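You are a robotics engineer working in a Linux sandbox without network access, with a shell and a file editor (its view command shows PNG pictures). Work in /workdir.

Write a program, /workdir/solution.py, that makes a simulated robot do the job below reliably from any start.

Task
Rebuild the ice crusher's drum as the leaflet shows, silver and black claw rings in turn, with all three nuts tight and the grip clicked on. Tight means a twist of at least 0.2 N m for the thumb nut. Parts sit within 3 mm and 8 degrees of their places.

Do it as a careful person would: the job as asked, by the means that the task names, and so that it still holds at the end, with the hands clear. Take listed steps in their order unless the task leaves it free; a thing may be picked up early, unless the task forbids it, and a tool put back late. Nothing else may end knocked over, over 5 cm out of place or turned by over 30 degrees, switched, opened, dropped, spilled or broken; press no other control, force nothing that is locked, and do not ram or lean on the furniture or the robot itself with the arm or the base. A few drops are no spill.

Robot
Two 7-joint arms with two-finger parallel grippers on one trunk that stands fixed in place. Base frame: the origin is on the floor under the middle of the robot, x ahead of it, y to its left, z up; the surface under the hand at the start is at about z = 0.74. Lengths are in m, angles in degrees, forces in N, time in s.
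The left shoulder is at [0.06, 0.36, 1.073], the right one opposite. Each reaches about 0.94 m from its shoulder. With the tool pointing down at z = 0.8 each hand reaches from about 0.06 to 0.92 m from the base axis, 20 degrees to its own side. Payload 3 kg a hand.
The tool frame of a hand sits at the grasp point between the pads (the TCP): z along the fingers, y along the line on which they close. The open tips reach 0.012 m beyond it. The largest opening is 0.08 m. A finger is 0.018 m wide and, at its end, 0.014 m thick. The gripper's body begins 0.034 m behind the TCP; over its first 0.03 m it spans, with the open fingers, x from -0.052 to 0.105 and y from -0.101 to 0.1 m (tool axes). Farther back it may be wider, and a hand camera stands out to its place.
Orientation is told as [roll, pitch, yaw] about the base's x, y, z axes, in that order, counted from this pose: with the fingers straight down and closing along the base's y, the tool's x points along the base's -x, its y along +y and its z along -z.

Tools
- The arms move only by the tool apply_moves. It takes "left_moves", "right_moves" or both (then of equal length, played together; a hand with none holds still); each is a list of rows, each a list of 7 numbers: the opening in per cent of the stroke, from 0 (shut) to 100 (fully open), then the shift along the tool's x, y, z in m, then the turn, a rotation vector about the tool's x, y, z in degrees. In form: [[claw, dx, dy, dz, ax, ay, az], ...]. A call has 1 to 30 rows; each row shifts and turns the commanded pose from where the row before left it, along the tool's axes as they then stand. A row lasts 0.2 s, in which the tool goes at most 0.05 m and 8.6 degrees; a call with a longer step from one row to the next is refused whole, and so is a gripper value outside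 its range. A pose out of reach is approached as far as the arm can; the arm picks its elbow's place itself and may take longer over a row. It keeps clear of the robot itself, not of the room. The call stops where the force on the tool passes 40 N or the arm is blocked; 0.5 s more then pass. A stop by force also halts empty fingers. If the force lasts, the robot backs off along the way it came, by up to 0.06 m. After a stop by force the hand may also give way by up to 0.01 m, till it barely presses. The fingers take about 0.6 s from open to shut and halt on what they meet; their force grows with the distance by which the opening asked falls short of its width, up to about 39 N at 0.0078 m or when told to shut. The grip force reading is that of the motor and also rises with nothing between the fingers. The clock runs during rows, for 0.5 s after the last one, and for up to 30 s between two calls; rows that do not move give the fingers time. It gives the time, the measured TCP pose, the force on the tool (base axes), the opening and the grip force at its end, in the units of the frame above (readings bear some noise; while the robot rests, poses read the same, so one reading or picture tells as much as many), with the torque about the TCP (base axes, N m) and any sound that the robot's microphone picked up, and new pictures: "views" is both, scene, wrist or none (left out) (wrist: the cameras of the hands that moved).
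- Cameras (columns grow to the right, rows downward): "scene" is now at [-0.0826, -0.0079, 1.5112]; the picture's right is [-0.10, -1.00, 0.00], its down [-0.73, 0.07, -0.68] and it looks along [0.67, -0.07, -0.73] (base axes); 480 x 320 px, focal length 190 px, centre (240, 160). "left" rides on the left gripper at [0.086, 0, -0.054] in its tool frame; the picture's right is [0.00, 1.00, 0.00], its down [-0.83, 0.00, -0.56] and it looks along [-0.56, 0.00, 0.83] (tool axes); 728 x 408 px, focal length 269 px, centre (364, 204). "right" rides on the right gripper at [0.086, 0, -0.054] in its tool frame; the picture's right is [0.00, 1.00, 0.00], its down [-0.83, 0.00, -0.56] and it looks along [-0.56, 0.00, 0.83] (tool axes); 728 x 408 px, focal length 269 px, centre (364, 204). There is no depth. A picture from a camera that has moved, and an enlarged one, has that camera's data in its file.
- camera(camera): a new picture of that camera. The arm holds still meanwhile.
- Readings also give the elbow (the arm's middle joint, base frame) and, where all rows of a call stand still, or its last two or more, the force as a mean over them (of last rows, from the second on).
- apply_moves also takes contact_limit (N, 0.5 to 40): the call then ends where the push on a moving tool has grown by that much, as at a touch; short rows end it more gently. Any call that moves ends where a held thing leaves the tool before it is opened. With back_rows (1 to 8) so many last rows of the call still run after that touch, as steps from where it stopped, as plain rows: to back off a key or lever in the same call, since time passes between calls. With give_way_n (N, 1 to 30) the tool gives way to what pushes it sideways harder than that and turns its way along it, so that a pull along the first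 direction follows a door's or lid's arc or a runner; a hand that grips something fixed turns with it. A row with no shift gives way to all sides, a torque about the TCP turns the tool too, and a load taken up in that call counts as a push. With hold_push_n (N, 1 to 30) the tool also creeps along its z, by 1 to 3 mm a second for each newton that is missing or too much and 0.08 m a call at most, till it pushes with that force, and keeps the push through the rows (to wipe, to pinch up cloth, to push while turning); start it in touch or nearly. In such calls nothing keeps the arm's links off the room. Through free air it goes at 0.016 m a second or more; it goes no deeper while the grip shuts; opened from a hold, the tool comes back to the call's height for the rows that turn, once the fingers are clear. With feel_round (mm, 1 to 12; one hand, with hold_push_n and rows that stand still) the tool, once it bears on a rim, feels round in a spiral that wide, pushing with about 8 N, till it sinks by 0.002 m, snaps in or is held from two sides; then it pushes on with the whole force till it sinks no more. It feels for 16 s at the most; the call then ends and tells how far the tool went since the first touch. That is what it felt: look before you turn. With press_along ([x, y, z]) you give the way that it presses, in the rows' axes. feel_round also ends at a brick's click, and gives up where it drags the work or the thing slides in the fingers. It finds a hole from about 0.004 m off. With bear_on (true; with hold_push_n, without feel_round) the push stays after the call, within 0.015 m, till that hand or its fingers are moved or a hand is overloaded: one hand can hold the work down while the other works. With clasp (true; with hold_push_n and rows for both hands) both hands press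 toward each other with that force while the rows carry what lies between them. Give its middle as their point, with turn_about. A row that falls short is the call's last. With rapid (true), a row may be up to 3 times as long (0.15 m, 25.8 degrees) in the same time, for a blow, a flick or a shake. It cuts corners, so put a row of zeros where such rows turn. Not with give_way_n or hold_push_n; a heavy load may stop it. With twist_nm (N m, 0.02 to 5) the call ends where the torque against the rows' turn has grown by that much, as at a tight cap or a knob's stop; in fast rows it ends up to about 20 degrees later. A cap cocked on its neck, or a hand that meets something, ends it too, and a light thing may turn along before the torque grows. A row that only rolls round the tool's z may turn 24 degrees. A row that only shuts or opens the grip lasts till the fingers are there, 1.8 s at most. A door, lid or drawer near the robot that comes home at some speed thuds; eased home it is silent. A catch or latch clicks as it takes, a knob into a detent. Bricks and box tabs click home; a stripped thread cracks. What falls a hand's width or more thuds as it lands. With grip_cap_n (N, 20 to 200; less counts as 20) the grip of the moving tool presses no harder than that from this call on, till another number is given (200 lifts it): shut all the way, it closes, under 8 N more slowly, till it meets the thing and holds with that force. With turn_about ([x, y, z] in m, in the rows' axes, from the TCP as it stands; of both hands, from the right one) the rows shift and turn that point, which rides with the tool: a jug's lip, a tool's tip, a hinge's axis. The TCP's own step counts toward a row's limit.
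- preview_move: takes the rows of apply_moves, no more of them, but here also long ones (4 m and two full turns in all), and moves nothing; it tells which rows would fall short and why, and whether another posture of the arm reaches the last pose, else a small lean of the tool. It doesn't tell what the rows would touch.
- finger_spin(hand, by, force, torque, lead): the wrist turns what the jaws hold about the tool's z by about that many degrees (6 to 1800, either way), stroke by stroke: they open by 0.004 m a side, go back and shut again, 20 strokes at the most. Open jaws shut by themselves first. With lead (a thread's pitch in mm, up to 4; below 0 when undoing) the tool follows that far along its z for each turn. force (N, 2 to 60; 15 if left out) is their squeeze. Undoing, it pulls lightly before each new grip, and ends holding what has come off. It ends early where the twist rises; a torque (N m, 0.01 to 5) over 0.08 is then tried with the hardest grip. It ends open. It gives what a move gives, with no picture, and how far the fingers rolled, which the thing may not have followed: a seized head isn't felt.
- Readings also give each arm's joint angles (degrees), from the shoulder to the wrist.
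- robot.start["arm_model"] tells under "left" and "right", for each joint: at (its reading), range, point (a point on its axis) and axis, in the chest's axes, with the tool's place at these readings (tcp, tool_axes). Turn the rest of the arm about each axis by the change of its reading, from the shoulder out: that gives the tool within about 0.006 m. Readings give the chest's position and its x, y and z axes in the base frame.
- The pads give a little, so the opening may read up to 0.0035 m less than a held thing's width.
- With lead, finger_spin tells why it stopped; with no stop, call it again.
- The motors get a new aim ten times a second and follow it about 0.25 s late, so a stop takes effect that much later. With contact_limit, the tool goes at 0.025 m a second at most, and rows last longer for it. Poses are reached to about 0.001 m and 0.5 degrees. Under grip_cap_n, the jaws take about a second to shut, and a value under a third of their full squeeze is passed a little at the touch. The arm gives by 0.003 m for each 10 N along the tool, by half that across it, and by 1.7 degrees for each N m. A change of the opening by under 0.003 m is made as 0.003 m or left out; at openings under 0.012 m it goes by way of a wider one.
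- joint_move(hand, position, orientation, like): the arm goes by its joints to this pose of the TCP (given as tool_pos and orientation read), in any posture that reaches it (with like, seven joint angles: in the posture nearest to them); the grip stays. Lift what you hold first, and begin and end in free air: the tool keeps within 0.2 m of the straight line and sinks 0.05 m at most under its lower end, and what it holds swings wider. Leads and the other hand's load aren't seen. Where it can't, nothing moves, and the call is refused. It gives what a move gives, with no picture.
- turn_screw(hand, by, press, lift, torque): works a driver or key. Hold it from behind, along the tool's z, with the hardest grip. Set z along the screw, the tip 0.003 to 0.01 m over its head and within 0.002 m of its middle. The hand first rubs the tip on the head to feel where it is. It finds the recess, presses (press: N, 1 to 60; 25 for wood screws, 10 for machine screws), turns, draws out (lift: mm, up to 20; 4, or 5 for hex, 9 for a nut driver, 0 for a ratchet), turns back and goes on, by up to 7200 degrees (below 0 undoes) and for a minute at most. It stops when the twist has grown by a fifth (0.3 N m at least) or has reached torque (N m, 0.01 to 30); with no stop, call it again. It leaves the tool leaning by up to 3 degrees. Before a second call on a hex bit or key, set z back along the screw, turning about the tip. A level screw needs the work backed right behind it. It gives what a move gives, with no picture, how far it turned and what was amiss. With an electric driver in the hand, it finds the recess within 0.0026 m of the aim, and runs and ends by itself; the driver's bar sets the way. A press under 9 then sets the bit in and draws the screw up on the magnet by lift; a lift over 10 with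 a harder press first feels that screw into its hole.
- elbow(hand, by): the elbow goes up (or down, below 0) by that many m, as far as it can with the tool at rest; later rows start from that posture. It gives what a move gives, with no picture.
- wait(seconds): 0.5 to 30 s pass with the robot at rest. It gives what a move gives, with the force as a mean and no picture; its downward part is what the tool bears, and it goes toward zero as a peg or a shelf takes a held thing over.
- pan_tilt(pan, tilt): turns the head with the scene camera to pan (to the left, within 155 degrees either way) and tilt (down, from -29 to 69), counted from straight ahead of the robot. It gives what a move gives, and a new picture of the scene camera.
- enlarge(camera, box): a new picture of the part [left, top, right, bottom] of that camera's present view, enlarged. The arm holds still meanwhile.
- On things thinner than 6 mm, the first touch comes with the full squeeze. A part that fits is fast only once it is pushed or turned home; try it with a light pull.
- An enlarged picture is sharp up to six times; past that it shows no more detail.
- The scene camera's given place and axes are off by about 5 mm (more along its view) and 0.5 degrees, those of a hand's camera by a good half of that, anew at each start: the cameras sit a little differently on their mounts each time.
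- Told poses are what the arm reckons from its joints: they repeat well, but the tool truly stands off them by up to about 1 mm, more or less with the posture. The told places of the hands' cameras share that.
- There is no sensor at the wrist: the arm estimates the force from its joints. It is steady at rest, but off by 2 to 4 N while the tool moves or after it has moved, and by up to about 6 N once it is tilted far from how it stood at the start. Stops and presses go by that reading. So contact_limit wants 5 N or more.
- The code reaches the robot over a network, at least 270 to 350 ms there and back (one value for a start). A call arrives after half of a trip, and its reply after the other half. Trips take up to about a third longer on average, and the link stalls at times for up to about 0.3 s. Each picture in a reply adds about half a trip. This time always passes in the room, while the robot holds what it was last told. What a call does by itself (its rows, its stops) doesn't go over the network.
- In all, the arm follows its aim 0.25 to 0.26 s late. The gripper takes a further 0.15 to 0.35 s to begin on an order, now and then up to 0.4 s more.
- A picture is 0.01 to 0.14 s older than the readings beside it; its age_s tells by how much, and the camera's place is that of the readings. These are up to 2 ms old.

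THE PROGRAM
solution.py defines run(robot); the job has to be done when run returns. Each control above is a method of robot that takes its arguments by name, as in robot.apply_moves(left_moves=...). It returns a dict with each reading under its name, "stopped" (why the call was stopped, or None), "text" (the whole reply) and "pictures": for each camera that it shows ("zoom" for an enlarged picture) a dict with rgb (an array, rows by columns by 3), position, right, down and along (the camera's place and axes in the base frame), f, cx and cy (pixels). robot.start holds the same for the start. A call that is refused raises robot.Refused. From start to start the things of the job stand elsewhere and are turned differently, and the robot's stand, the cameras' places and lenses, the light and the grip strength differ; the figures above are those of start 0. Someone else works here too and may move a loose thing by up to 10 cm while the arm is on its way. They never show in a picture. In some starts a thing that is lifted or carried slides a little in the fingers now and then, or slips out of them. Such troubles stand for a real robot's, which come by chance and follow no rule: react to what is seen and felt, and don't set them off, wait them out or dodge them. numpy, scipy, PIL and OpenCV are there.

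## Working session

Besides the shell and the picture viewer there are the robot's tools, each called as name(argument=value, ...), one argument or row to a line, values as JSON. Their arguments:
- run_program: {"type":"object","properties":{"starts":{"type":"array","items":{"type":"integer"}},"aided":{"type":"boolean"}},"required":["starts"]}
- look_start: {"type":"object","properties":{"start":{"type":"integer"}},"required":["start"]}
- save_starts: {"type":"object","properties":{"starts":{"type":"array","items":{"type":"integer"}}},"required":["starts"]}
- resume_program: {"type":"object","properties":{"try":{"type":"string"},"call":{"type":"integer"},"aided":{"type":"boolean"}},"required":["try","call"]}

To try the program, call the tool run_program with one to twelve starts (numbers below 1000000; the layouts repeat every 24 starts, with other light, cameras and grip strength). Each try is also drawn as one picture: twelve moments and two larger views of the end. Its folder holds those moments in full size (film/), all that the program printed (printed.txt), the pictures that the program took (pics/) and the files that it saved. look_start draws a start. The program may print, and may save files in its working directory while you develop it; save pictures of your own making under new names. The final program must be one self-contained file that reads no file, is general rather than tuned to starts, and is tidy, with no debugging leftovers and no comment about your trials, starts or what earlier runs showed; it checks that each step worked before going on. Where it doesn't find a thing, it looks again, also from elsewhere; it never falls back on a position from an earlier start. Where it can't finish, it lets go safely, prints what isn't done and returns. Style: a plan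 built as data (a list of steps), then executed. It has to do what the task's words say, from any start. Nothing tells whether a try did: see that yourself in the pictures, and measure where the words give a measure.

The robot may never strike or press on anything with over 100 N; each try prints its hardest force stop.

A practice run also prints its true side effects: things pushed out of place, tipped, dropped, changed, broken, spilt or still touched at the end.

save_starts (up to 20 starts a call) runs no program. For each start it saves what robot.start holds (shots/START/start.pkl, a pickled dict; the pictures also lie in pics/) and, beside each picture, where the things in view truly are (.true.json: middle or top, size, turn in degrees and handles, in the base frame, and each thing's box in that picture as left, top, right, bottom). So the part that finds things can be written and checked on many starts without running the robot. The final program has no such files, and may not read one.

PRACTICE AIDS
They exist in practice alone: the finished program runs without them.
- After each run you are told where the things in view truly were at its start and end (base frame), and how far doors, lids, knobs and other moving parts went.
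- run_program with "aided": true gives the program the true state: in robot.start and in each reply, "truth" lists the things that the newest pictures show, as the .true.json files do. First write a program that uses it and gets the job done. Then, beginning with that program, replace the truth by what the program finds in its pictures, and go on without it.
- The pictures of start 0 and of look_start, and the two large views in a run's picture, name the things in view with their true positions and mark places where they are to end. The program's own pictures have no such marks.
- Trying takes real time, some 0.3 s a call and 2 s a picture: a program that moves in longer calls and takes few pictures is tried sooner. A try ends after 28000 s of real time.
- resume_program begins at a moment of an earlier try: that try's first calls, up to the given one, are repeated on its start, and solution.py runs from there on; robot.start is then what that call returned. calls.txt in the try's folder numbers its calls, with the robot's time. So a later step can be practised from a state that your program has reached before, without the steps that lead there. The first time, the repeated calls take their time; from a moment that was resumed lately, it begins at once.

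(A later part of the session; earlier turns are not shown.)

run_program(
  starts=[0,1,2,3,4,5,6,7,8,9,10,11],
  aided=true,
)

```text
start 0: the program ran to its end; ended at 38 s after 30 calls; force stops 0; side effects: none; picture: runs/009_start0/film.png
truly, at the start (base frame, m): silver claw ring middle [0.562, 0.31, 0.757], turned 13.0 degrees; comb piece middle [0.531, -0.25, 0.759], turned -66.0 degrees; black claw ring middle [0.668, 0.155, 0.759], turned -73.0 degrees; comb piece middle [0.54, -0.383, 0.759], turned 97.0 degrees; silver claw ring middle [0.815, 0.288, 0.759], turned -88.0 degrees; comb piece middle [0.668, -0.259, 0.759], turned -92.0 degrees; black claw ring middle [0.529, 0.167, 0.759], turned 13.0 degrees; comb piece middle [0.672, -0.332, 0.759], turned 99.0 degrees; silver claw ring middle [0.77, 0.155, 0.759], turned -22.0 degrees; comb piece middle [0.772, -0.259, 0.759], turned -86.0 degrees; black claw ring middle [0.693, 0.297, 0.759], turned 17.0 degrees; comb piece middle [0.77, -0.358, 0.759], turned -120.0 degrees; top plate middle [0.763, -0.179, 0.757], turned -90.0 degrees; brass bush middle [0.474, -0.076, 0.751], turned -75.0 degrees; crank arm middle [0.574, 0.0, 0.767], turned 149.0 degrees; thumb nut middle [0.602, -0.149, 0.758], turned 123.0 degrees
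truly, at the end (base frame, m): silver claw ring middle [0.562, 0.31, 0.757], turned 13.0 degrees; comb piece middle [0.531, -0.25, 0.759], turned -66.0 degrees; black claw ring middle [0.668, 0.155, 0.759], turned -73.0 degrees; comb piece middle [0.54, -0.383, 0.759], turned 97.0 degrees; silver claw ring middle [0.815, 0.288, 0.759], turned -88.0 degrees; comb piece middle [0.668, -0.259, 0.759], turned -92.0 degrees; black claw ring middle [0.529, 0.167, 0.759], turned 13.0 degrees; comb piece middle [0.672, -0.332, 0.759], turned 99.0 degrees; silver claw ring middle [0.77, 0.155, 0.759], turned -22.0 degrees; comb piece middle [0.772, -0.259, 0.759], turned -86.0 degrees; black claw ring middle [0.693, 0.297, 0.759], turned 17.0 degrees; comb piece middle [0.77, -0.358, 0.759], turned -120.0 degrees; top plate middle [0.763, -0.179, 0.757], turned -90.0 degrees; brass bush middle [0.474, -0.076, 0.751], turned -75.0 degrees; crank arm middle [0.574, 0.0, 0.767], turned 149.0 degrees; thumb nut middle [0.602, -0.149, 0.758], turned 123.0 degrees
None
None
None
None
None
None
None
None

start 1: the program ran to its end; ended at 42 s after 30 calls; force stops 0; side effects: none; picture: runs/009_start1/film.png
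truly, at the start (base frame, m): silver claw ring middle [0.616, 0.305, 0.759], turned -90.0 degrees; comb piece middle [0.612, -0.209, 0.759], turned -87.0 degrees; black claw ring middle [0.718, 0.205, 0.759], turned -73.0 degrees; comb piece middle [0.594, -0.324, 0.76], turned -35.0 degrees; silver claw ring middle [0.832, 0.313, 0.759], turned 79.0 degrees; comb piece middle [0.718, -0.209, 0.759], turned -92.0 degrees; black claw ring middle [0.606, 0.172, 0.759], turned 116.0 degrees; comb piece middle [0.507, -0.166, 0.747], turned 2.0 degrees; silver claw ring middle [0.818, 0.17, 0.759], turned -18.0 degrees; comb piece middle [0.822, -0.209, 0.759], turned -86.0 degrees; black claw ring middle [0.718, 0.305, 0.759], turned -5.0 degrees; comb piece middle [0.719, -0.299, 0.759], turned 55.0 degrees; top plate middle [0.813, -0.129, 0.757], turned -90.0 degrees; brass bush middle [0.668, -0.12, 0.763], turned 37.0 degrees; crank arm middle [0.633, 0.042, 0.767], turned 114.0 degrees; thumb nut middle [0.526, -0.008, 0.746], turned 113.0 degrees
truly, at the end (base frame, m): silver claw ring middle [0.616, 0.305, 0.759], turned -90.0 degrees; comb piece middle [0.612, -0.209, 0.759], turned -87.0 degrees; black claw ring middle [0.718, 0.205, 0.759], turned -73.0 degrees; comb piece middle [0.594, -0.324, 0.76], turned -35.0 degrees; silver claw ring middle [0.832, 0.313, 0.759], turned 79.0 degrees; comb piece middle [0.718, -0.209, 0.759], turned -92.0 degrees; black claw ring middle [0.606, 0.172, 0.759], turned 116.0 degrees; comb piece middle [0.507, -0.166, 0.747], turned 2.0 degrees; silver claw ring middle [0.818, 0.17, 0.759], turned -18.0 degrees; comb piece middle [0.822, -0.209, 0.759], turned -86.0 degrees; black claw ring middle [0.718, 0.305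, 0.759], turned -5.0 degrees; comb piece middle [0.719, -0.299, 0.759], turned 55.0 degrees; top plate middle [0.813, -0.129, 0.757], turned -90.0 degrees; brass bush middle [0.668, -0.12, 0.763], turned 37.0 degrees; crank arm middle [0.633, 0.042, 0.767], turned 114.0 degrees; thumb nut middle [0.526, -0.008, 0.746], turned 113.0 degrees
None
None
None
None
None
None
None
None

start 2: the program ran to its end; ended at 40 s after 30 calls; force stops 0; side effects: none; picture: runs/009_start2/film.png
truly, at the start (base frame, m): silver claw ring middle [0.548, 0.38, 0.759], turned 154.0 degrees; comb piece middle [0.52, -0.175, 0.76], turned 120.0 degrees; black claw ring middle [0.668, 0.255, 0.759], turned -73.0 degrees; comb piece middle [0.582, -0.073, 0.759], turned -94.0 degrees; silver claw ring middle [0.793, 0.393, 0.759], turned -120.0 degrees; comb piece middle [0.651, -0.148, 0.759], turned 9.0 degrees; black claw ring middle [0.549, 0.272, 0.759], turned -83.0 degrees; comb piece middle [0.681, -0.227, 0.759], turned 81.0 degrees; silver claw ring middle [0.77, 0.255, 0.759], turned -22.0 degrees; comb piece middle [0.772, -0.159, 0.759], turned -86.0 degrees; black claw ring middle [0.668, 0.355, 0.759], turned -5.0 degrees; comb piece middle [0.774, -0.231, 0.759], turned -93.0 degrees; top plate middle [0.763, -0.079, 0.757], turned -90.0 degrees; brass bush middle [0.596, -0.239, 0.763], turned -158.0 degrees; crank arm middle [0.504, 0.172, 0.765], turned 18.0 degrees; thumb nut middle [0.452, -0.012, 0.746], turned -102.0 degrees
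truly, at the end (base frame, m): silver claw ring middle [0.548, 0.38, 0.759], turned 154.0 degrees; comb piece middle [0.52, -0.175, 0.76], turned 120.0 degrees; black claw ring middle [0.668, 0.255, 0.759], turned -73.0 degrees; comb piece middle [0.582, -0.073, 0.759], turned -94.0 degrees; silver claw ring middle [0.793, 0.393, 0.759], turned -120.0 degrees; comb piece middle [0.651, -0.148, 0.759], turned 9.0 degrees; black claw ring middle [0.549, 0.272, 0.759], turned -83.0 degrees; comb piece middle [0.681, -0.227, 0.759], turned 81.0 degrees; silver claw ring middle [0.77, 0.255, 0.759], turned -22.0 degrees; comb piece middle [0.772, -0.159, 0.759], turned -86.0 degrees; black claw ring middle [0.668, 0.355, 0.759], turned -5.0 degrees; comb piece middle [0.774, -0.231, 0.759], turned -93.0 degrees; top plate middle [0.763, -0.079, 0.757], turned -90.0 degrees; brass bush middle [0.596, -0.239, 0.763], turned -158.0 degrees; crank arm middle [0.504, 0.172, 0.765], turned 18.0 degrees; thumb nut middle [0.452, -0.012, 0.746], turned -102.0 degrees
None
None
None
None
None
None
None
None

start 3: the program ran to its end; ended at 41 s after 30 calls; force stops 0; side effects: none; picture: runs/009_start3/film.png
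truly, at the start (base frame, m): silver claw ring middle [0.512, 0.333, 0.757], turned -105.0 degrees; comb piece middle [0.545, -0.239, 0.759], turned -111.0 degrees; black claw ring middle [0.661, 0.251, 0.759], turned -178.0 degrees; comb piece middle [0.511, -0.327, 0.751], turned -123.0 degrees; silver claw ring middle [0.817, 0.308, 0.759], turned -167.0 degrees; comb piece middle [0.483, -0.01, 0.747], turned -131.0 degrees; black claw ring middle [0.554, 0.229, 0.759], turned 102.0 degrees; comb piece middle [0.641, -0.249, 0.759], turned -70.0 degrees; silver claw ring middle [0.763, 0.17, 0.759], turned -107.0 degrees; comb piece middle [0.738, -0.218, 0.759], turned 104.0 degrees; black claw ring middle [0.645, 0.346, 0.759], turned -37.0 degrees; comb piece middle [0.774, -0.281, 0.759], turned -93.0 degrees; top plate middle [0.763, -0.129, 0.757], turned -90.0 degrees; brass bush middle [0.528, -0.157, 0.763], turned 173.0 degrees; crank arm middle [0.657, 0.113, 0.767], turned 157.0 degrees; thumb nut middle [0.461, -0.095, 0.746], turned 29.0 degrees
truly, at the end (base frame, m): silver claw ring middle [0.512, 0.333, 0.757], turned -105.0 degrees; comb piece middle [0.545, -0.239, 0.759], turned -111.0 degrees; black claw ring middle [0.661, 0.251, 0.759], turned -178.0 degrees; comb piece middle [0.511, -0.327, 0.751], turned -123.0 degrees; silver claw ring middle [0.817, 0.308, 0.759], turned -167.0 degrees; comb piece middle [0.483, -0.01, 0.747], turned -131.0 degrees; black claw ring middle [0.554, 0.229, 0.759], turned 102.0 degrees; comb piece middle [0.641, -0.249, 0.759], turned -70.0 degrees; silver claw ring middle [0.763, 0.17, 0.759], turned -107.0 degrees; comb piece middle [0.738, -0.218, 0.759], turned 104.0 degrees; black claw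 ring middle [0.645, 0.346, 0.759], turned -37.0 degrees; comb piece middle [0.774, -0.281, 0.759], turned -93.0 degrees; top plate middle [0.763, -0.129, 0.757], turned -90.0 degrees; brass bush middle [0.528, -0.157, 0.763], turned 173.0 degrees; crank arm middle [0.657, 0.113, 0.767], turned 157.0 degrees; thumb nut middle [0.461, -0.095, 0.746], turned 29.0 degrees
None
None
None
None
None
None
None
None

start 4: the program ran to its end; ended at 38 s after 30 calls; force stops 0; side effects: none; picture: runs/009_start4/film.png
truly, at the start (base frame, m): silver claw ring middle [0.554, 0.28, 0.759], turned -33.0 degrees; comb piece middle [0.562, -0.259, 0.759], turned -87.0 degrees; black claw ring middle [0.651, 0.09, 0.759], turned 109.0 degrees; comb piece middle [0.564, -0.331, 0.759], turned -94.0 degrees; silver claw ring middle [0.784, 0.301, 0.759], turned 130.0 degrees; comb piece middle [0.464, -0.312, 0.747], turned 55.0 degrees; black claw ring middle [0.524, 0.162, 0.759], turned 63.0 degrees; comb piece middle [0.668, -0.331, 0.759], turned -88.0 degrees; silver claw ring middle [0.78, 0.193, 0.759], turned -99.0 degrees; comb piece middle [0.772, -0.259, 0.759], turned -86.0 degrees; black claw ring middle [0.668, 0.189, 0.759], turned 93.0 degrees; comb piece middle [0.774, -0.331, 0.759], turned -93.0 degrees; top plate middle [0.763, -0.179, 0.757], turned -90.0 degrees; brass bush middle [0.469, -0.086, 0.751], turned -117.0 degrees; crank arm middle [0.513, 0.01, 0.766], turned -133.0 degrees; thumb nut middle [0.584, -0.143, 0.758], turned 3.0 degrees
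truly, at the end (base frame, m): silver claw ring middle [0.554, 0.28, 0.759], turned -33.0 degrees; comb piece middle [0.562, -0.259, 0.759], turned -87.0 degrees; black claw ring middle [0.651, 0.09, 0.759], turned 109.0 degrees; comb piece middle [0.564, -0.331, 0.759], turned -94.0 degrees; silver claw ring middle [0.784, 0.301, 0.759], turned 130.0 degrees; comb piece middle [0.464, -0.312, 0.747], turned 55.0 degrees; black claw ring middle [0.524, 0.162, 0.759], turned 63.0 degrees; comb piece middle [0.668, -0.331, 0.759], turned -88.0 degrees; silver claw ring middle [0.78, 0.193, 0.759], turned -99.0 degrees; comb piece middle [0.772, -0.259, 0.759], turned -86.0 degrees; black claw ring middle [0.668, 0.189, 0.759], turned 93.0 degrees; comb piece middle [0.774, -0.331, 0.759], turned -93.0 degrees; top plate middle [0.763, -0.179, 0.757], turned -90.0 degrees; brass bush middle [0.469, -0.086, 0.751], turned -117.0 degrees; crank arm middle [0.513, 0.01, 0.766], turned -133.0 degrees; thumb nut middle [0.584, -0.143, 0.758], turned 3.0 degrees
None
None
None
None
None
None
None
None

start 5: the program ran to its end; ended at 38 s after 30 calls; force stops 0; side effects: none; picture: runs/009_start5/film.png
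truly, at the start (base frame, m): silver claw ring middle [0.508, 0.395, 0.756], turned -160.0 degrees; comb piece middle [0.562, -0.159, 0.759], turned -87.0 degrees; black claw ring middle [0.668, 0.255, 0.759], turned -73.0 degrees; comb piece middle [0.53, -0.233, 0.759], turned 56.0 degrees; silver claw ring middle [0.77, 0.355, 0.759], turned -56.0 degrees; comb piece middle [0.677, -0.247, 0.759], turned -92.0 degrees; black claw ring middle [0.578, 0.237, 0.759], turned 178.0 degrees; comb piece middle [0.49, -0.059, 0.747], turned 12.0 degrees; silver claw ring middle [0.77, 0.255, 0.759], turned -22.0 degrees; comb piece middle [0.772, -0.159, 0.759], turned -86.0 degrees; black claw ring middle [0.668, 0.355, 0.759], turned -5.0 degrees; comb piece middle [0.774, -0.231, 0.759], turned -93.0 degrees; top plate middle [0.763, -0.079, 0.757], turned -90.0 degrees; brass bush middle [0.488, -0.15, 0.751], turned 49.0 degrees; crank arm middle [0.523, 0.153, 0.767], turned -166.0 degrees; thumb nut middle [0.526, 0.061, 0.758], turned 18.0 degrees
truly, at the end (base frame, m): silver claw ring middle [0.508, 0.395, 0.756], turned -160.0 degrees; comb piece middle [0.562, -0.159, 0.759], turned -87.0 degrees; black claw ring middle [0.668, 0.255, 0.759], turned -73.0 degrees; comb piece middle [0.53, -0.233, 0.759], turned 56.0 degrees; silver claw ring middle [0.77, 0.355, 0.759], turned -56.0 degrees; comb piece middle [0.677, -0.247, 0.759], turned -92.0 degrees; black claw ring middle [0.578, 0.237, 0.759], turned 178.0 degrees; comb piece middle [0.49, -0.059, 0.747], turned 12.0 degrees; silver claw ring middle [0.77, 0.255, 0.759], turned -22.0 degrees; comb piece middle [0.772, -0.159, 0.759], turned -86.0 degrees; black claw ring middle [0.668, 0.355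, 0.759], turned -5.0 degrees; comb piece middle [0.774, -0.231, 0.759], turned -93.0 degrees; top plate middle [0.763, -0.079, 0.757], turned -90.0 degrees; brass bush middle [0.488, -0.15, 0.751], turned 49.0 degrees; crank arm middle [0.523, 0.153, 0.767], turned -166.0 degrees; thumb nut middle [0.526, 0.061, 0.758], turned 18.0 degrees
None
None
None
None
None
None
None
None

start 6: the program ran to its end; ended at 37 s after 30 calls; force stops 0; side effects: none; picture: runs/009_start6/film.png
truly, at the start (base frame, m): silver claw ring middle [0.554, 0.258, 0.759], turned -74.0 degrees; comb piece middle [0.529, -0.261, 0.759], turned -93.0 degrees; black claw ring middle [0.668, 0.155, 0.759], turned -73.0 degrees; comb piece middle [0.564, -0.331, 0.759], turned -94.0 degrees; silver claw ring middle [0.764, 0.284, 0.759], turned -20.0 degrees; comb piece middle [0.668, -0.259, 0.759], turned -92.0 degrees; black claw ring middle [0.527, 0.138, 0.759], turned -7.0 degrees; comb piece middle [0.668, -0.331, 0.759], turned -88.0 degrees; silver claw ring middle [0.77, 0.155, 0.759], turned -22.0 degrees; comb piece middle [0.772, -0.259, 0.759], turned -86.0 degrees; black claw ring middle [0.668, 0.255, 0.759], turned -5.0 degrees; comb piece middle [0.776, -0.363, 0.759], turned 168.0 degrees; top plate middle [0.763, -0.179, 0.757], turned -90.0 degrees; brass bush middle [0.553, -0.21, 0.763], turned -175.0 degrees; crank arm middle [0.727, 0.064, 0.767], turned -177.0 degrees; thumb nut middle [0.511, -0.05, 0.753], turned -110.0 degrees
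truly, at the end (base frame, m): silver claw ring middle [0.554, 0.258, 0.759], turned -74.0 degrees; comb piece middle [0.529, -0.261, 0.759], turned -93.0 degrees; black claw ring middle [0.668, 0.155, 0.759], turned -73.0 degrees; comb piece middle [0.564, -0.331, 0.759], turned -94.0 degrees; silver claw ring middle [0.764, 0.284, 0.759], turned -20.0 degrees; comb piece middle [0.668, -0.259, 0.759], turned -92.0 degrees; black claw ring middle [0.527, 0.138, 0.759], turned -7.0 degrees; comb piece middle [0.668, -0.331, 0.759], turned -88.0 degrees; silver claw ring middle [0.77, 0.155, 0.759], turned -22.0 degrees; comb piece middle [0.772, -0.259, 0.759], turned -86.0 degrees; black claw ring middle [0.668, 0.255, 0.759], turned -5.0 degrees; comb piece middle [0.776, -0.363, 0.759], turned 168.0 degrees; top plate middle [0.763, -0.179, 0.757], turned -90.0 degrees; brass bush middle [0.553, -0.21, 0.763], turned -175.0 degrees; crank arm middle [0.727, 0.064, 0.767], turned -177.0 degrees; thumb nut middle [0.511, -0.05, 0.753], turned -110.0 degrees
None
None
None
None
None
None
None
None

start 7: the program ran to its end; ended at 36 s after 30 calls; force stops 0; side effects: none; picture: runs/009_start7/film.png
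truly, at the start (base frame, m): silver claw ring middle [0.599, 0.218, 0.759], turned 158.0 degrees; comb piece middle [0.568, -0.103, 0.759], turned -62.0 degrees; black claw ring middle [0.718, 0.105, 0.759], turned -73.0 degrees; comb piece middle [0.53, -0.38, 0.747], turned 96.0 degrees; silver claw ring middle [0.873, 0.222, 0.758], turned 163.0 degrees; comb piece middle [0.512, -0.279, 0.747], turned 8.0 degrees; black claw ring middle [0.625, 0.081, 0.759], turned 99.0 degrees; comb piece middle [0.643, -0.391, 0.759], turned 62.0 degrees; silver claw ring middle [0.82, 0.105, 0.759], turned -22.0 degrees; comb piece middle [0.822, -0.309, 0.759], turned -86.0 degrees; black claw ring middle [0.718, 0.205, 0.759], turned -5.0 degrees; comb piece middle [0.759, -0.414, 0.759], turned 85.0 degrees; top plate middle [0.813, -0.229, 0.757], turned -90.0 degrees; brass bush middle [0.65, -0.174, 0.763], turned 10.0 degrees; crank arm middle [0.639, -0.013, 0.767], turned -29.0 degrees; thumb nut middle [0.69, -0.294, 0.758], turned -71.0 degrees
truly, at the end (base frame, m): silver claw ring middle [0.599, 0.218, 0.759], turned 158.0 degrees; comb piece middle [0.568, -0.103, 0.759], turned -62.0 degrees; black claw ring middle [0.718, 0.105, 0.759], turned -73.0 degrees; comb piece middle [0.53, -0.38, 0.747], turned 96.0 degrees; silver claw ring middle [0.873, 0.222, 0.758], turned 163.0 degrees; comb piece middle [0.512, -0.279, 0.747], turned 8.0 degrees; black claw ring middle [0.625, 0.081, 0.759], turned 99.0 degrees; comb piece middle [0.643, -0.391, 0.759], turned 62.0 degrees; silver claw ring middle [0.82, 0.105, 0.759], turned -22.0 degrees; comb piece middle [0.822, -0.309, 0.759], turned -86.0 degrees; black claw ring middle [0.718, 0.205, 0.759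], turned -5.0 degrees; comb piece middle [0.759, -0.414, 0.759], turned 85.0 degrees; top plate middle [0.813, -0.229, 0.757], turned -90.0 degrees; brass bush middle [0.65, -0.174, 0.763], turned 10.0 degrees; crank arm middle [0.639, -0.013, 0.767], turned -29.0 degrees; thumb nut middle [0.69, -0.294, 0.758], turned -71.0 degrees
None
None
None
None
None
None
None
None

start 8: the program ran to its end; ended at 39 s after 30 calls; force stops 0; side effects: none; picture: runs/009_start8/film.png
truly, at the start (base frame, m): silver claw ring middle [0.566, 0.205, 0.759], turned -90.0 degrees; comb piece middle [0.584, -0.225, 0.759], turned -178.0 degrees; black claw ring middle [0.673, 0.065, 0.759], turned 82.0 degrees; comb piece middle [0.454, -0.273, 0.747], turned -29.0 degrees; silver claw ring middle [0.816, 0.23, 0.759], turned 4.0 degrees; comb piece middle [0.454, -0.373, 0.747], turned 26.0 degrees; black claw ring middle [0.554, 0.055, 0.759], turned 121.0 degrees; comb piece middle [0.642, -0.377, 0.759], turned 72.0 degrees; silver claw ring middle [0.77, 0.105, 0.759], turned -22.0 degrees; comb piece middle [0.775, -0.21, 0.759], turned -73.0 degrees; black claw ring middle [0.673, 0.241, 0.759], turned -31.0 degrees; comb piece middle [0.745, -0.393, 0.759], turned 176.0 degrees; top plate middle [0.675, -0.219, 0.757], turned -178.0 degrees; brass bush middle [0.619, -0.138, 0.763], turned 169.0 degrees; crank arm middle [0.577, -0.054, 0.767], turned -121.0 degrees; thumb nut middle [0.554, -0.367, 0.758], turned 81.0 degrees
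truly, at the end (base frame, m): silver claw ring middle [0.566, 0.205, 0.759], turned -90.0 degrees; comb piece middle [0.584, -0.225, 0.759], turned -178.0 degrees; black claw ring middle [0.673, 0.065, 0.759], turned 82.0 degrees; comb piece middle [0.454, -0.273, 0.747], turned -29.0 degrees; silver claw ring middle [0.816, 0.23, 0.759], turned 4.0 degrees; comb piece middle [0.454, -0.373, 0.747], turned 26.0 degrees; black claw ring middle [0.554, 0.055, 0.759], turned 121.0 degrees; comb piece middle [0.642, -0.377, 0.759], turned 72.0 degrees; silver claw ring middle [0.77, 0.105, 0.759], turned -22.0 degrees; comb piece middle [0.775, -0.21, 0.759], turned -73.0 degrees; black claw ring middle [0.673, 0.241, 0.759], turned -31.0 degrees; comb piece middle [0.745, -0.393, 0.759], turned 176.0 degrees; top plate middle [0.675, -0.219, 0.757], turned -178.0 degrees; brass bush middle [0.619, -0.138, 0.763], turned 169.0 degrees; crank arm middle [0.577, -0.054, 0.767], turned -121.0 degrees; thumb nut middle [0.554, -0.367, 0.758], turned 81.0 degrees
None
None
None
None
None
None
None
None

start 9: the program ran to its end; ended at 39 s after 30 calls; force stops 0; side effects: none; picture: runs/009_start9/film.png
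truly, at the start (base frame, m): silver claw ring middle [0.521, 0.232, 0.759], turned -40.0 degrees; comb piece middle [0.574, -0.125, 0.759], turned -81.0 degrees; black claw ring middle [0.668, 0.105, 0.759], turned -73.0 degrees; comb piece middle [0.514, -0.396, 0.759], turned 53.0 degrees; silver claw ring middle [0.784, 0.218, 0.759], turned -21.0 degrees; comb piece middle [0.668, -0.309, 0.759], turned -92.0 degrees; black claw ring middle [0.566, 0.105, 0.759], turned -39.0 degrees; comb piece middle [0.668, -0.381, 0.759], turned -88.0 degrees; silver claw ring middle [0.77, 0.105, 0.759], turned -22.0 degrees; comb piece middle [0.772, -0.309, 0.759], turned -86.0 degrees; black claw ring middle [0.668, 0.205, 0.759], turned -5.0 degrees; comb piece middle [0.774, -0.381, 0.759], turned -93.0 degrees; top plate middle [0.763, -0.229, 0.757], turned -90.0 degrees; brass bush middle [0.485, -0.161, 0.751], turned 165.0 degrees; crank arm middle [0.561, -0.03, 0.767], turned -145.0 degrees; thumb nut middle [0.46, -0.107, 0.746], turned 112.0 degrees
truly, at the end (base frame, m): silver claw ring middle [0.521, 0.232, 0.759], turned -40.0 degrees; comb piece middle [0.574, -0.125, 0.759], turned -81.0 degrees; black claw ring middle [0.668, 0.105, 0.759], turned -73.0 degrees; comb piece middle [0.514, -0.396, 0.759], turned 53.0 degrees; silver claw ring middle [0.784, 0.218, 0.759], turned -21.0 degrees; comb piece middle [0.668, -0.309, 0.759], turned -92.0 degrees; black claw ring middle [0.566, 0.105, 0.759], turned -39.0 degrees; comb piece middle [0.668, -0.381, 0.759], turned -88.0 degrees; silver claw ring middle [0.77, 0.105, 0.759], turned -22.0 degrees; comb piece middle [0.772, -0.309, 0.759], turned -86.0 degrees; black claw ring middle [0.668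, 0.205, 0.759], turned -5.0 degrees; comb piece middle [0.774, -0.381, 0.759], turned -93.0 degrees; top plate middle [0.763, -0.229, 0.757], turned -90.0 degrees; brass bush middle [0.485, -0.161, 0.751], turned 165.0 degrees; crank arm middle [0.561, -0.03, 0.767], turned -145.0 degrees; thumb nut middle [0.46, -0.107, 0.746], turned 112.0 degrees
None
None
None
None
None
None
None
None

start 10: the program ran to its end; ended at 39 s after 30 calls; force stops 0; side effects: none; picture: runs/009_start10/film.png
truly, at the start (base frame, m): silver claw ring middle [0.559, 0.396, 0.759], turned -22.0 degrees; comb piece middle [0.47, -0.275, 0.747], turned -48.0 degrees; black claw ring middle [0.642, 0.187, 0.759], turned 177.0 degrees; comb piece middle [0.455, -0.144, 0.747], turned 68.0 degrees; silver claw ring middle [0.763, 0.397, 0.759], turned -107.0 degrees; comb piece middle [0.668, -0.159, 0.759], turned -92.0 degrees; black claw ring middle [0.536, 0.267, 0.759], turned -76.0 degrees; comb piece middle [0.62, -0.258, 0.759], turned -49.0 degrees; silver claw ring middle [0.743, 0.178, 0.759], turned 80.0 degrees; comb piece middle [0.772, -0.159, 0.759], turned -86.0 degrees; black claw ring middle [0.725, 0.281, 0.759], turned 175.0 degrees; comb piece middle [0.774, -0.231, 0.759], turned -93.0 degrees; top plate middle [0.763, -0.078, 0.757], turned -90.0 degrees; brass bush middle [0.692, -0.088, 0.763], turned 44.0 degrees; crank arm middle [0.55, 0.099, 0.767], turned -168.0 degrees; thumb nut middle [0.535, -0.146, 0.758], turned 161.0 degrees
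truly, at the end (base frame, m): silver claw ring middle [0.559, 0.396, 0.759], turned -22.0 degrees; comb piece middle [0.47, -0.275, 0.747], turned -48.0 degrees; black claw ring middle [0.642, 0.187, 0.759], turned 177.0 degrees; comb piece middle [0.455, -0.144, 0.747], turned 68.0 degrees; silver claw ring middle [0.763, 0.397, 0.759], turned -107.0 degrees; comb piece middle [0.668, -0.159, 0.759], turned -92.0 degrees; black claw ring middle [0.536, 0.267, 0.759], turned -76.0 degrees; comb piece middle [0.62, -0.258, 0.759], turned -49.0 degrees; silver claw ring middle [0.743, 0.178, 0.759], turned 80.0 degrees; comb piece middle [0.772, -0.159, 0.759], turned -86.0 degrees; black claw ring middle [0.725, 0.281, 0.759], turned 175.0 degrees; comb piece middle [0.774, -0.231, 0.759], turned -93.0 degrees; top plate middle [0.763, -0.078, 0.757], turned -90.0 degrees; brass bush middle [0.692, -0.088, 0.763], turned 44.0 degrees; crank arm middle [0.55, 0.099, 0.767], turned -168.0 degrees; thumb nut middle [0.535, -0.146, 0.758], turned 161.0 degrees
None
None
None
None
None
None
None
None

start 11: the program ran to its end; ended at 37 s after 30 calls; force stops 0; side effects: none; picture: runs/009_start11/film.png
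truly, at the start (base frame, m): silver claw ring middle [0.566, 0.355, 0.759], turned -90.0 degrees; comb piece middle [0.658, -0.083, 0.759], turned -171.0 degrees; black claw ring middle [0.668, 0.255, 0.759], turned -73.0 degrees; comb piece middle [0.672, -0.255, 0.759], turned -167.0 degrees; silver claw ring middle [0.799, 0.379, 0.759], turned -31.0 degrees; comb piece middle [0.668, -0.159, 0.759], turned -92.0 degrees; black claw ring middle [0.541, 0.217, 0.759], turned 9.0 degrees; comb piece middle [0.476, -0.063, 0.747], turned 76.0 degrees; silver claw ring middle [0.774, 0.226, 0.759], turned 120.0 degrees; comb piece middle [0.772, -0.159, 0.759], turned -86.0 degrees; black claw ring middle [0.668, 0.355, 0.759], turned -5.0 degrees; comb piece middle [0.758, -0.249, 0.759], turned -162.0 degrees; top plate middle [0.775, -0.071, 0.757], turned -180.0 degrees; brass bush middle [0.468, 0.041, 0.751], turned -111.0 degrees; crank arm middle [0.611, 0.089, 0.767], turned 85.0 degrees; thumb nut middle [0.585, -0.067, 0.758], turned -22.0 degrees
truly, at the end (base frame, m): silver claw ring middle [0.566, 0.355, 0.759], turned -90.0 degrees; comb piece middle [0.658, -0.083, 0.759], turned -171.0 degrees; black claw ring middle [0.668, 0.255, 0.759], turned -73.0 degrees; comb piece middle [0.672, -0.255, 0.759], turned -167.0 degrees; silver claw ring middle [0.799, 0.379, 0.759], turned -31.0 degrees; comb piece middle [0.668, -0.159, 0.759], turned -92.0 degrees; black claw ring middle [0.541, 0.217, 0.759], turned 9.0 degrees; comb piece middle [0.476, -0.063, 0.747], turned 76.0 degrees; silver claw ring middle [0.774, 0.226, 0.759], turned 120.0 degrees; comb piece middle [0.772, -0.159, 0.759], turned -86.0 degrees; black claw ring middle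 [0.668, 0.355, 0.759], turned -5.0 degrees; comb piece middle [0.758, -0.249, 0.759], turned -162.0 degrees; top plate middle [0.775, -0.071, 0.757], turned -180.0 degrees; brass bush middle [0.468, 0.041, 0.751], turned -111.0 degrees; crank arm middle [0.611, 0.089, 0.767], turned 85.0 degrees; thumb nut middle [0.585, -0.067, 0.758], turned -22.0 degrees
None
None
None
None
None
None
None
None
```

```bash
cd /workdir && cat dev/mk.sh && wc -l src/*.py dev/*.py && cat src/a_geom.py
```

```text
#!/bin/bash
cd /workdir; cat src/a_geom.py src/b_vision.py src/c_parts.py src/d_hand.py dev/dbg.py dev/$1 > solution.py; python3 -c "import solution"
  190 src/a_geom.py
  125 src/b_vision.py
   69 src/c_parts.py
   51 src/c_parts_dev.py
  122 src/d_hand.py
   40 dev/base.py
   29 dev/dbg.py
   31 dev/e1.py
   17 dev/e2.py
   70 dev/lib.py
   19 dev/mont.py
   24 dev/rect.py
   12 dev/t1.py
   12 dev/t2.py
   22 dev/t3.py
   30 dev/t4.py
   11 dev/tr.py
  874 total
import cv2
import numpy as np
from scipy.optimize import least_squares
from scipy.spatial.transform import Rotation

MM = 0.001
SHARP = np.cos(np.radians(22))
UP = np.array([0.0, 0.0, 1.0])


# ---------------------------------------------------------------- poses

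def unit(v):
    v = np.asarray(v, float)
    return v / np.maximum(np.linalg.norm(v, axis=-1, keepdims=True), 1e-12)


def pose(rot=None, at=(0, 0, 0)):
    T = np.eye(4)
    if rot is not None:
        T[:3, :3] = rot
    T[:3, 3] = at
    return T


def shift(x=0.0, y=0.0, z=0.0):
    return pose(at=(x, y, z))


def turn(axis, degrees):
    return pose(Rotation.from_euler(axis, degrees, degrees=True).as_matrix())


def inv(T):
    return pose(T[:3, :3].T, -T[:3, :3].T @ T[:3, 3])


def put(T, points):
    return np.asarray(points, float) @ T[:3, :3].T + T[:3, 3]


def rotvec(R):
    return Rotation.from_matrix(R[:3, :3]).as_rotvec()


def nudged(T, step):
    """T shifted by step[:3] and turned by step[3:] about its own origin, in the outer axes."""
    return pose(Rotation.from_rotvec(step[3:6]).as_matrix() @ T[:3, :3], T[:3, 3] + step[:3])


def gap(T, S):
    """The step that takes S to T."""
    return np.r_[T[:3, 3] - S[:3, 3], rotvec(T[:3, :3] @ S[:3, :3].T)]


def apart(T, S):
    """Distance in m and angle in degrees between two poses."""
    step = gap(T, S)
    return np.linalg.norm(step[:3]), np.degrees(np.linalg.norm(step[3:]))


def angle(a, b):
    return np.degrees(np.arccos(np.clip(unit(a) @ unit(b), -1, 1)))


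def heading(v):
    return np.degrees(np.arctan2(v[1], v[0]))


def wrap(degrees, period=360.0):
    return (degrees + period / 2) % period - period / 2


def spread(shift_mm, tilt, spin=None, rise_mm=None):
    """Standard deviations of a pose, from mm and degrees."""
    rise_mm = shift_mm if rise_mm is None else rise_mm
    spin = tilt if spin is None else spin
    return np.r_[np.array([shift_mm, shift_mm, rise_mm]) * MM, np.radians([tilt, tilt, spin])]


# ---------------------------------------------------------------- shapes (drawn in mm)

def ngon(radius, sides=40, phase=0.0, at=(0, 0)):
    a = np.radians(phase + np.arange(sides) * 360.0 / sides)
    return np.c_[np.cos(a), np.sin(a)] * radius + at


def rounded(corners):
    """Outline through corners (x, y, radius), counter-clockwise."""
    corners, points = np.array(corners, float), []
    for before, here, after in zip(np.roll(corners, 1, 0), corners, np.roll(corners, -1, 0)):
        a, b, radius = unit(before[:2] - here[:2]), unit(after[:2] - here[:2]), here[2]
        if radius == 0:
            points.append(here[:2])
            continue
        half = np.arccos(a @ b) / 2
        centre = here[:2] + unit(a + b) * radius / np.sin(half)
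        first, last = (heading(here[:2] + d * radius / np.tan(half) - centre) for d in (a, b))
        arc = np.radians(first + np.linspace(0, 1, 8) * wrap(last - first))
        points += list(centre + radius * np.c_[np.cos(arc), np.sin(arc)])
    return np.array(points)


def box(x0, x1, y0, y1, radius=0):
    return rounded([(x1, y0, radius), (x1, y1, radius), (x0, y1, radius), (x0, y0, radius)])


def prism(outline, z0, z1):
    return [(z0, np.array(outline, float)), (z1, np.array(outline, float))]


def lathe(profile, sides=40, phase=0.0, at=(0, 0)):
    return [(z, ngon(radius, sides, phase, at)) for z, radius in profile]


class Shape:
    """A rigid part: lofted solids less lofted holes. It knows its edges and what it fills."""

    def __init__(self, solids, holes=(), cell=0.4, spacing=0.8, blank=()):
        self.cell = cell * MM
        corners = np.vstack([np.c_[o, np.full(len(o), z)] for s in [*solids, *blank] for z, o in s]) * MM
        self.low, self.high = corners.min(0), corners.max(0)
        self.middle = (self.low + self.high) / 2
        self.radius = np.linalg.norm(corners - self.middle, axis=1).max()
        self.origin = self.low - 2 * self.cell
        self.grid = np.zeros(np.ceil((self.high - self.origin) / self.cell).astype(int)[::-1] + 3, np.uint8)
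        for lofts, value in ((solids, 1), (blank, 1), (holes, 0)):
            for loft in lofts:
                self._paint(loft, value)
        rows = np.vstack([self._edges(s, 1, spacing) for s in solids] + [self._edges(h, -1, spacing) for h in holes])
        points, normals = rows[:, :3] * MM, rows[:, 6:12].reshape(-1, 2, 3)
        outside = ~self.fills(points + unit(normals.sum(1)) * 1.8 * self.cell)
        rows = rows[outside]
        self.points, self.tangents = rows[:, :3] * MM, rows[:, 3:6]
        self.sides = rows[:, 6:12].reshape(-1, 2, 3)
        self.sharp = (self.sides[:, 0] * self.sides[:, 1]).sum(1) < SHARP
        self.core = self.grid
        for axis in range(3):
            self.core = self.core & np.roll(self.core, 1, axis) & np.roll(self.core, -1, axis)

    def _paint(self, loft, value):
        for k in range(len(self.grid)):
            z = (self.origin[2] + k * self.cell) / MM
            for (z0, a), (z1, b) in zip(loft, loft[1:]):
                if z0 <= z <= z1 and z1 > z0:
                    outline = ((a + (b - a) * (z - z0) / (z1 - z0)) * MM - self.origin[:2]) / self.cell
                    cv2.fillPoly(self.grid[k], [np.round(outline * 16).astype(np.int32)], value, shift=4)

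    @staticmethod
    def _edges(loft, sign, spacing):
        """Rows of point, tangent and the normals of the two faces that meet there."""
        levels = np.array([np.c_[o, np.full(len(o), z)] for z, o in loft])
        ahead = np.roll(levels, -1, 1)
        faces = sign * unit(np.cross(ahead[:-1] - levels[:-1], levels[1:] - levels[:-1]))
        cap = np.broadcast_to(UP, levels[:1].shape)
        bands = np.concatenate([-cap, faces, cap])
        starts, ends, left, right = (np.vstack([a.reshape(-1, 3), b.reshape(-1, 3)]) for a, b in (
            (levels, levels[:-1]), (ahead, levels[1:]), (bands[:-1], faces), (bands[1:], np.roll(faces, 1, 1))))
        counts = np.maximum(1, np.round(np.linalg.norm(ends - starts, axis=1) / spacing)).astype(int)
        edge = np.repeat(np.arange(len(counts)), counts)
        along = np.concatenate([(np.arange(n) + 0.5) / n for n in counts])[:, None]
        run = (ends - starts)[edge]
        rows = np.c_[starts[edge] + along * run, unit(run), left[edge], right[edge]]
        return rows if sign > 0 else rows[(left * right).sum(1)[edge] < SHARP]

    def fills(self, points, grid=None):
        grid = self.grid if grid is None else grid
        index = np.rint((points - self.origin) / self.cell).astype(np.int32)
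        index = np.clip(index, 0, np.array(grid.shape[::-1]) - 1)
        return grid[index[..., 2], index[..., 1], index[..., 0]] > 0

    def hides(self, points, eye):
        """Which of the points this shape hides from the eye; all in its own frame."""
        rays = unit(eye - points)
        safe = np.where(np.abs(rays) < 1e-9, 1e-9, rays)
        a, b = (self.low - points) / safe, (self.high - points) / safe
        near, far = np.maximum(np.minimum(a, b).max(1), self.cell), np.maximum(a, b).min(1)
        hidden, hit = np.zeros(len(points), bool), far > near
        if hit.any():
            steps = int(min(110, (far - near)[hit].max() / self.cell / 1.5 + 2))
            depth = near[hit, None] + (far - near)[hit, None] * np.linspace(0, 1, steps)
            hidden[hit] = self.fills(points[hit, None] + rays[hit, None] * depth[..., None], self.core).any(1)
        return hidden

    def outline(self, eye):
        """Indices of the edge points that show from the eye."""
        facing = (self.sides * unit(eye - self.points)[:, None]).sum(2)
        front = facing > 0
        shown = np.flatnonzero((front[:, 0] != front[:, 1]) | (self.sharp & front.all(1)))
        return shown[~self.hides(self.points[shown] + unit(self.sides[shown].sum(1)) * self.cell / 2, eye)]
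```

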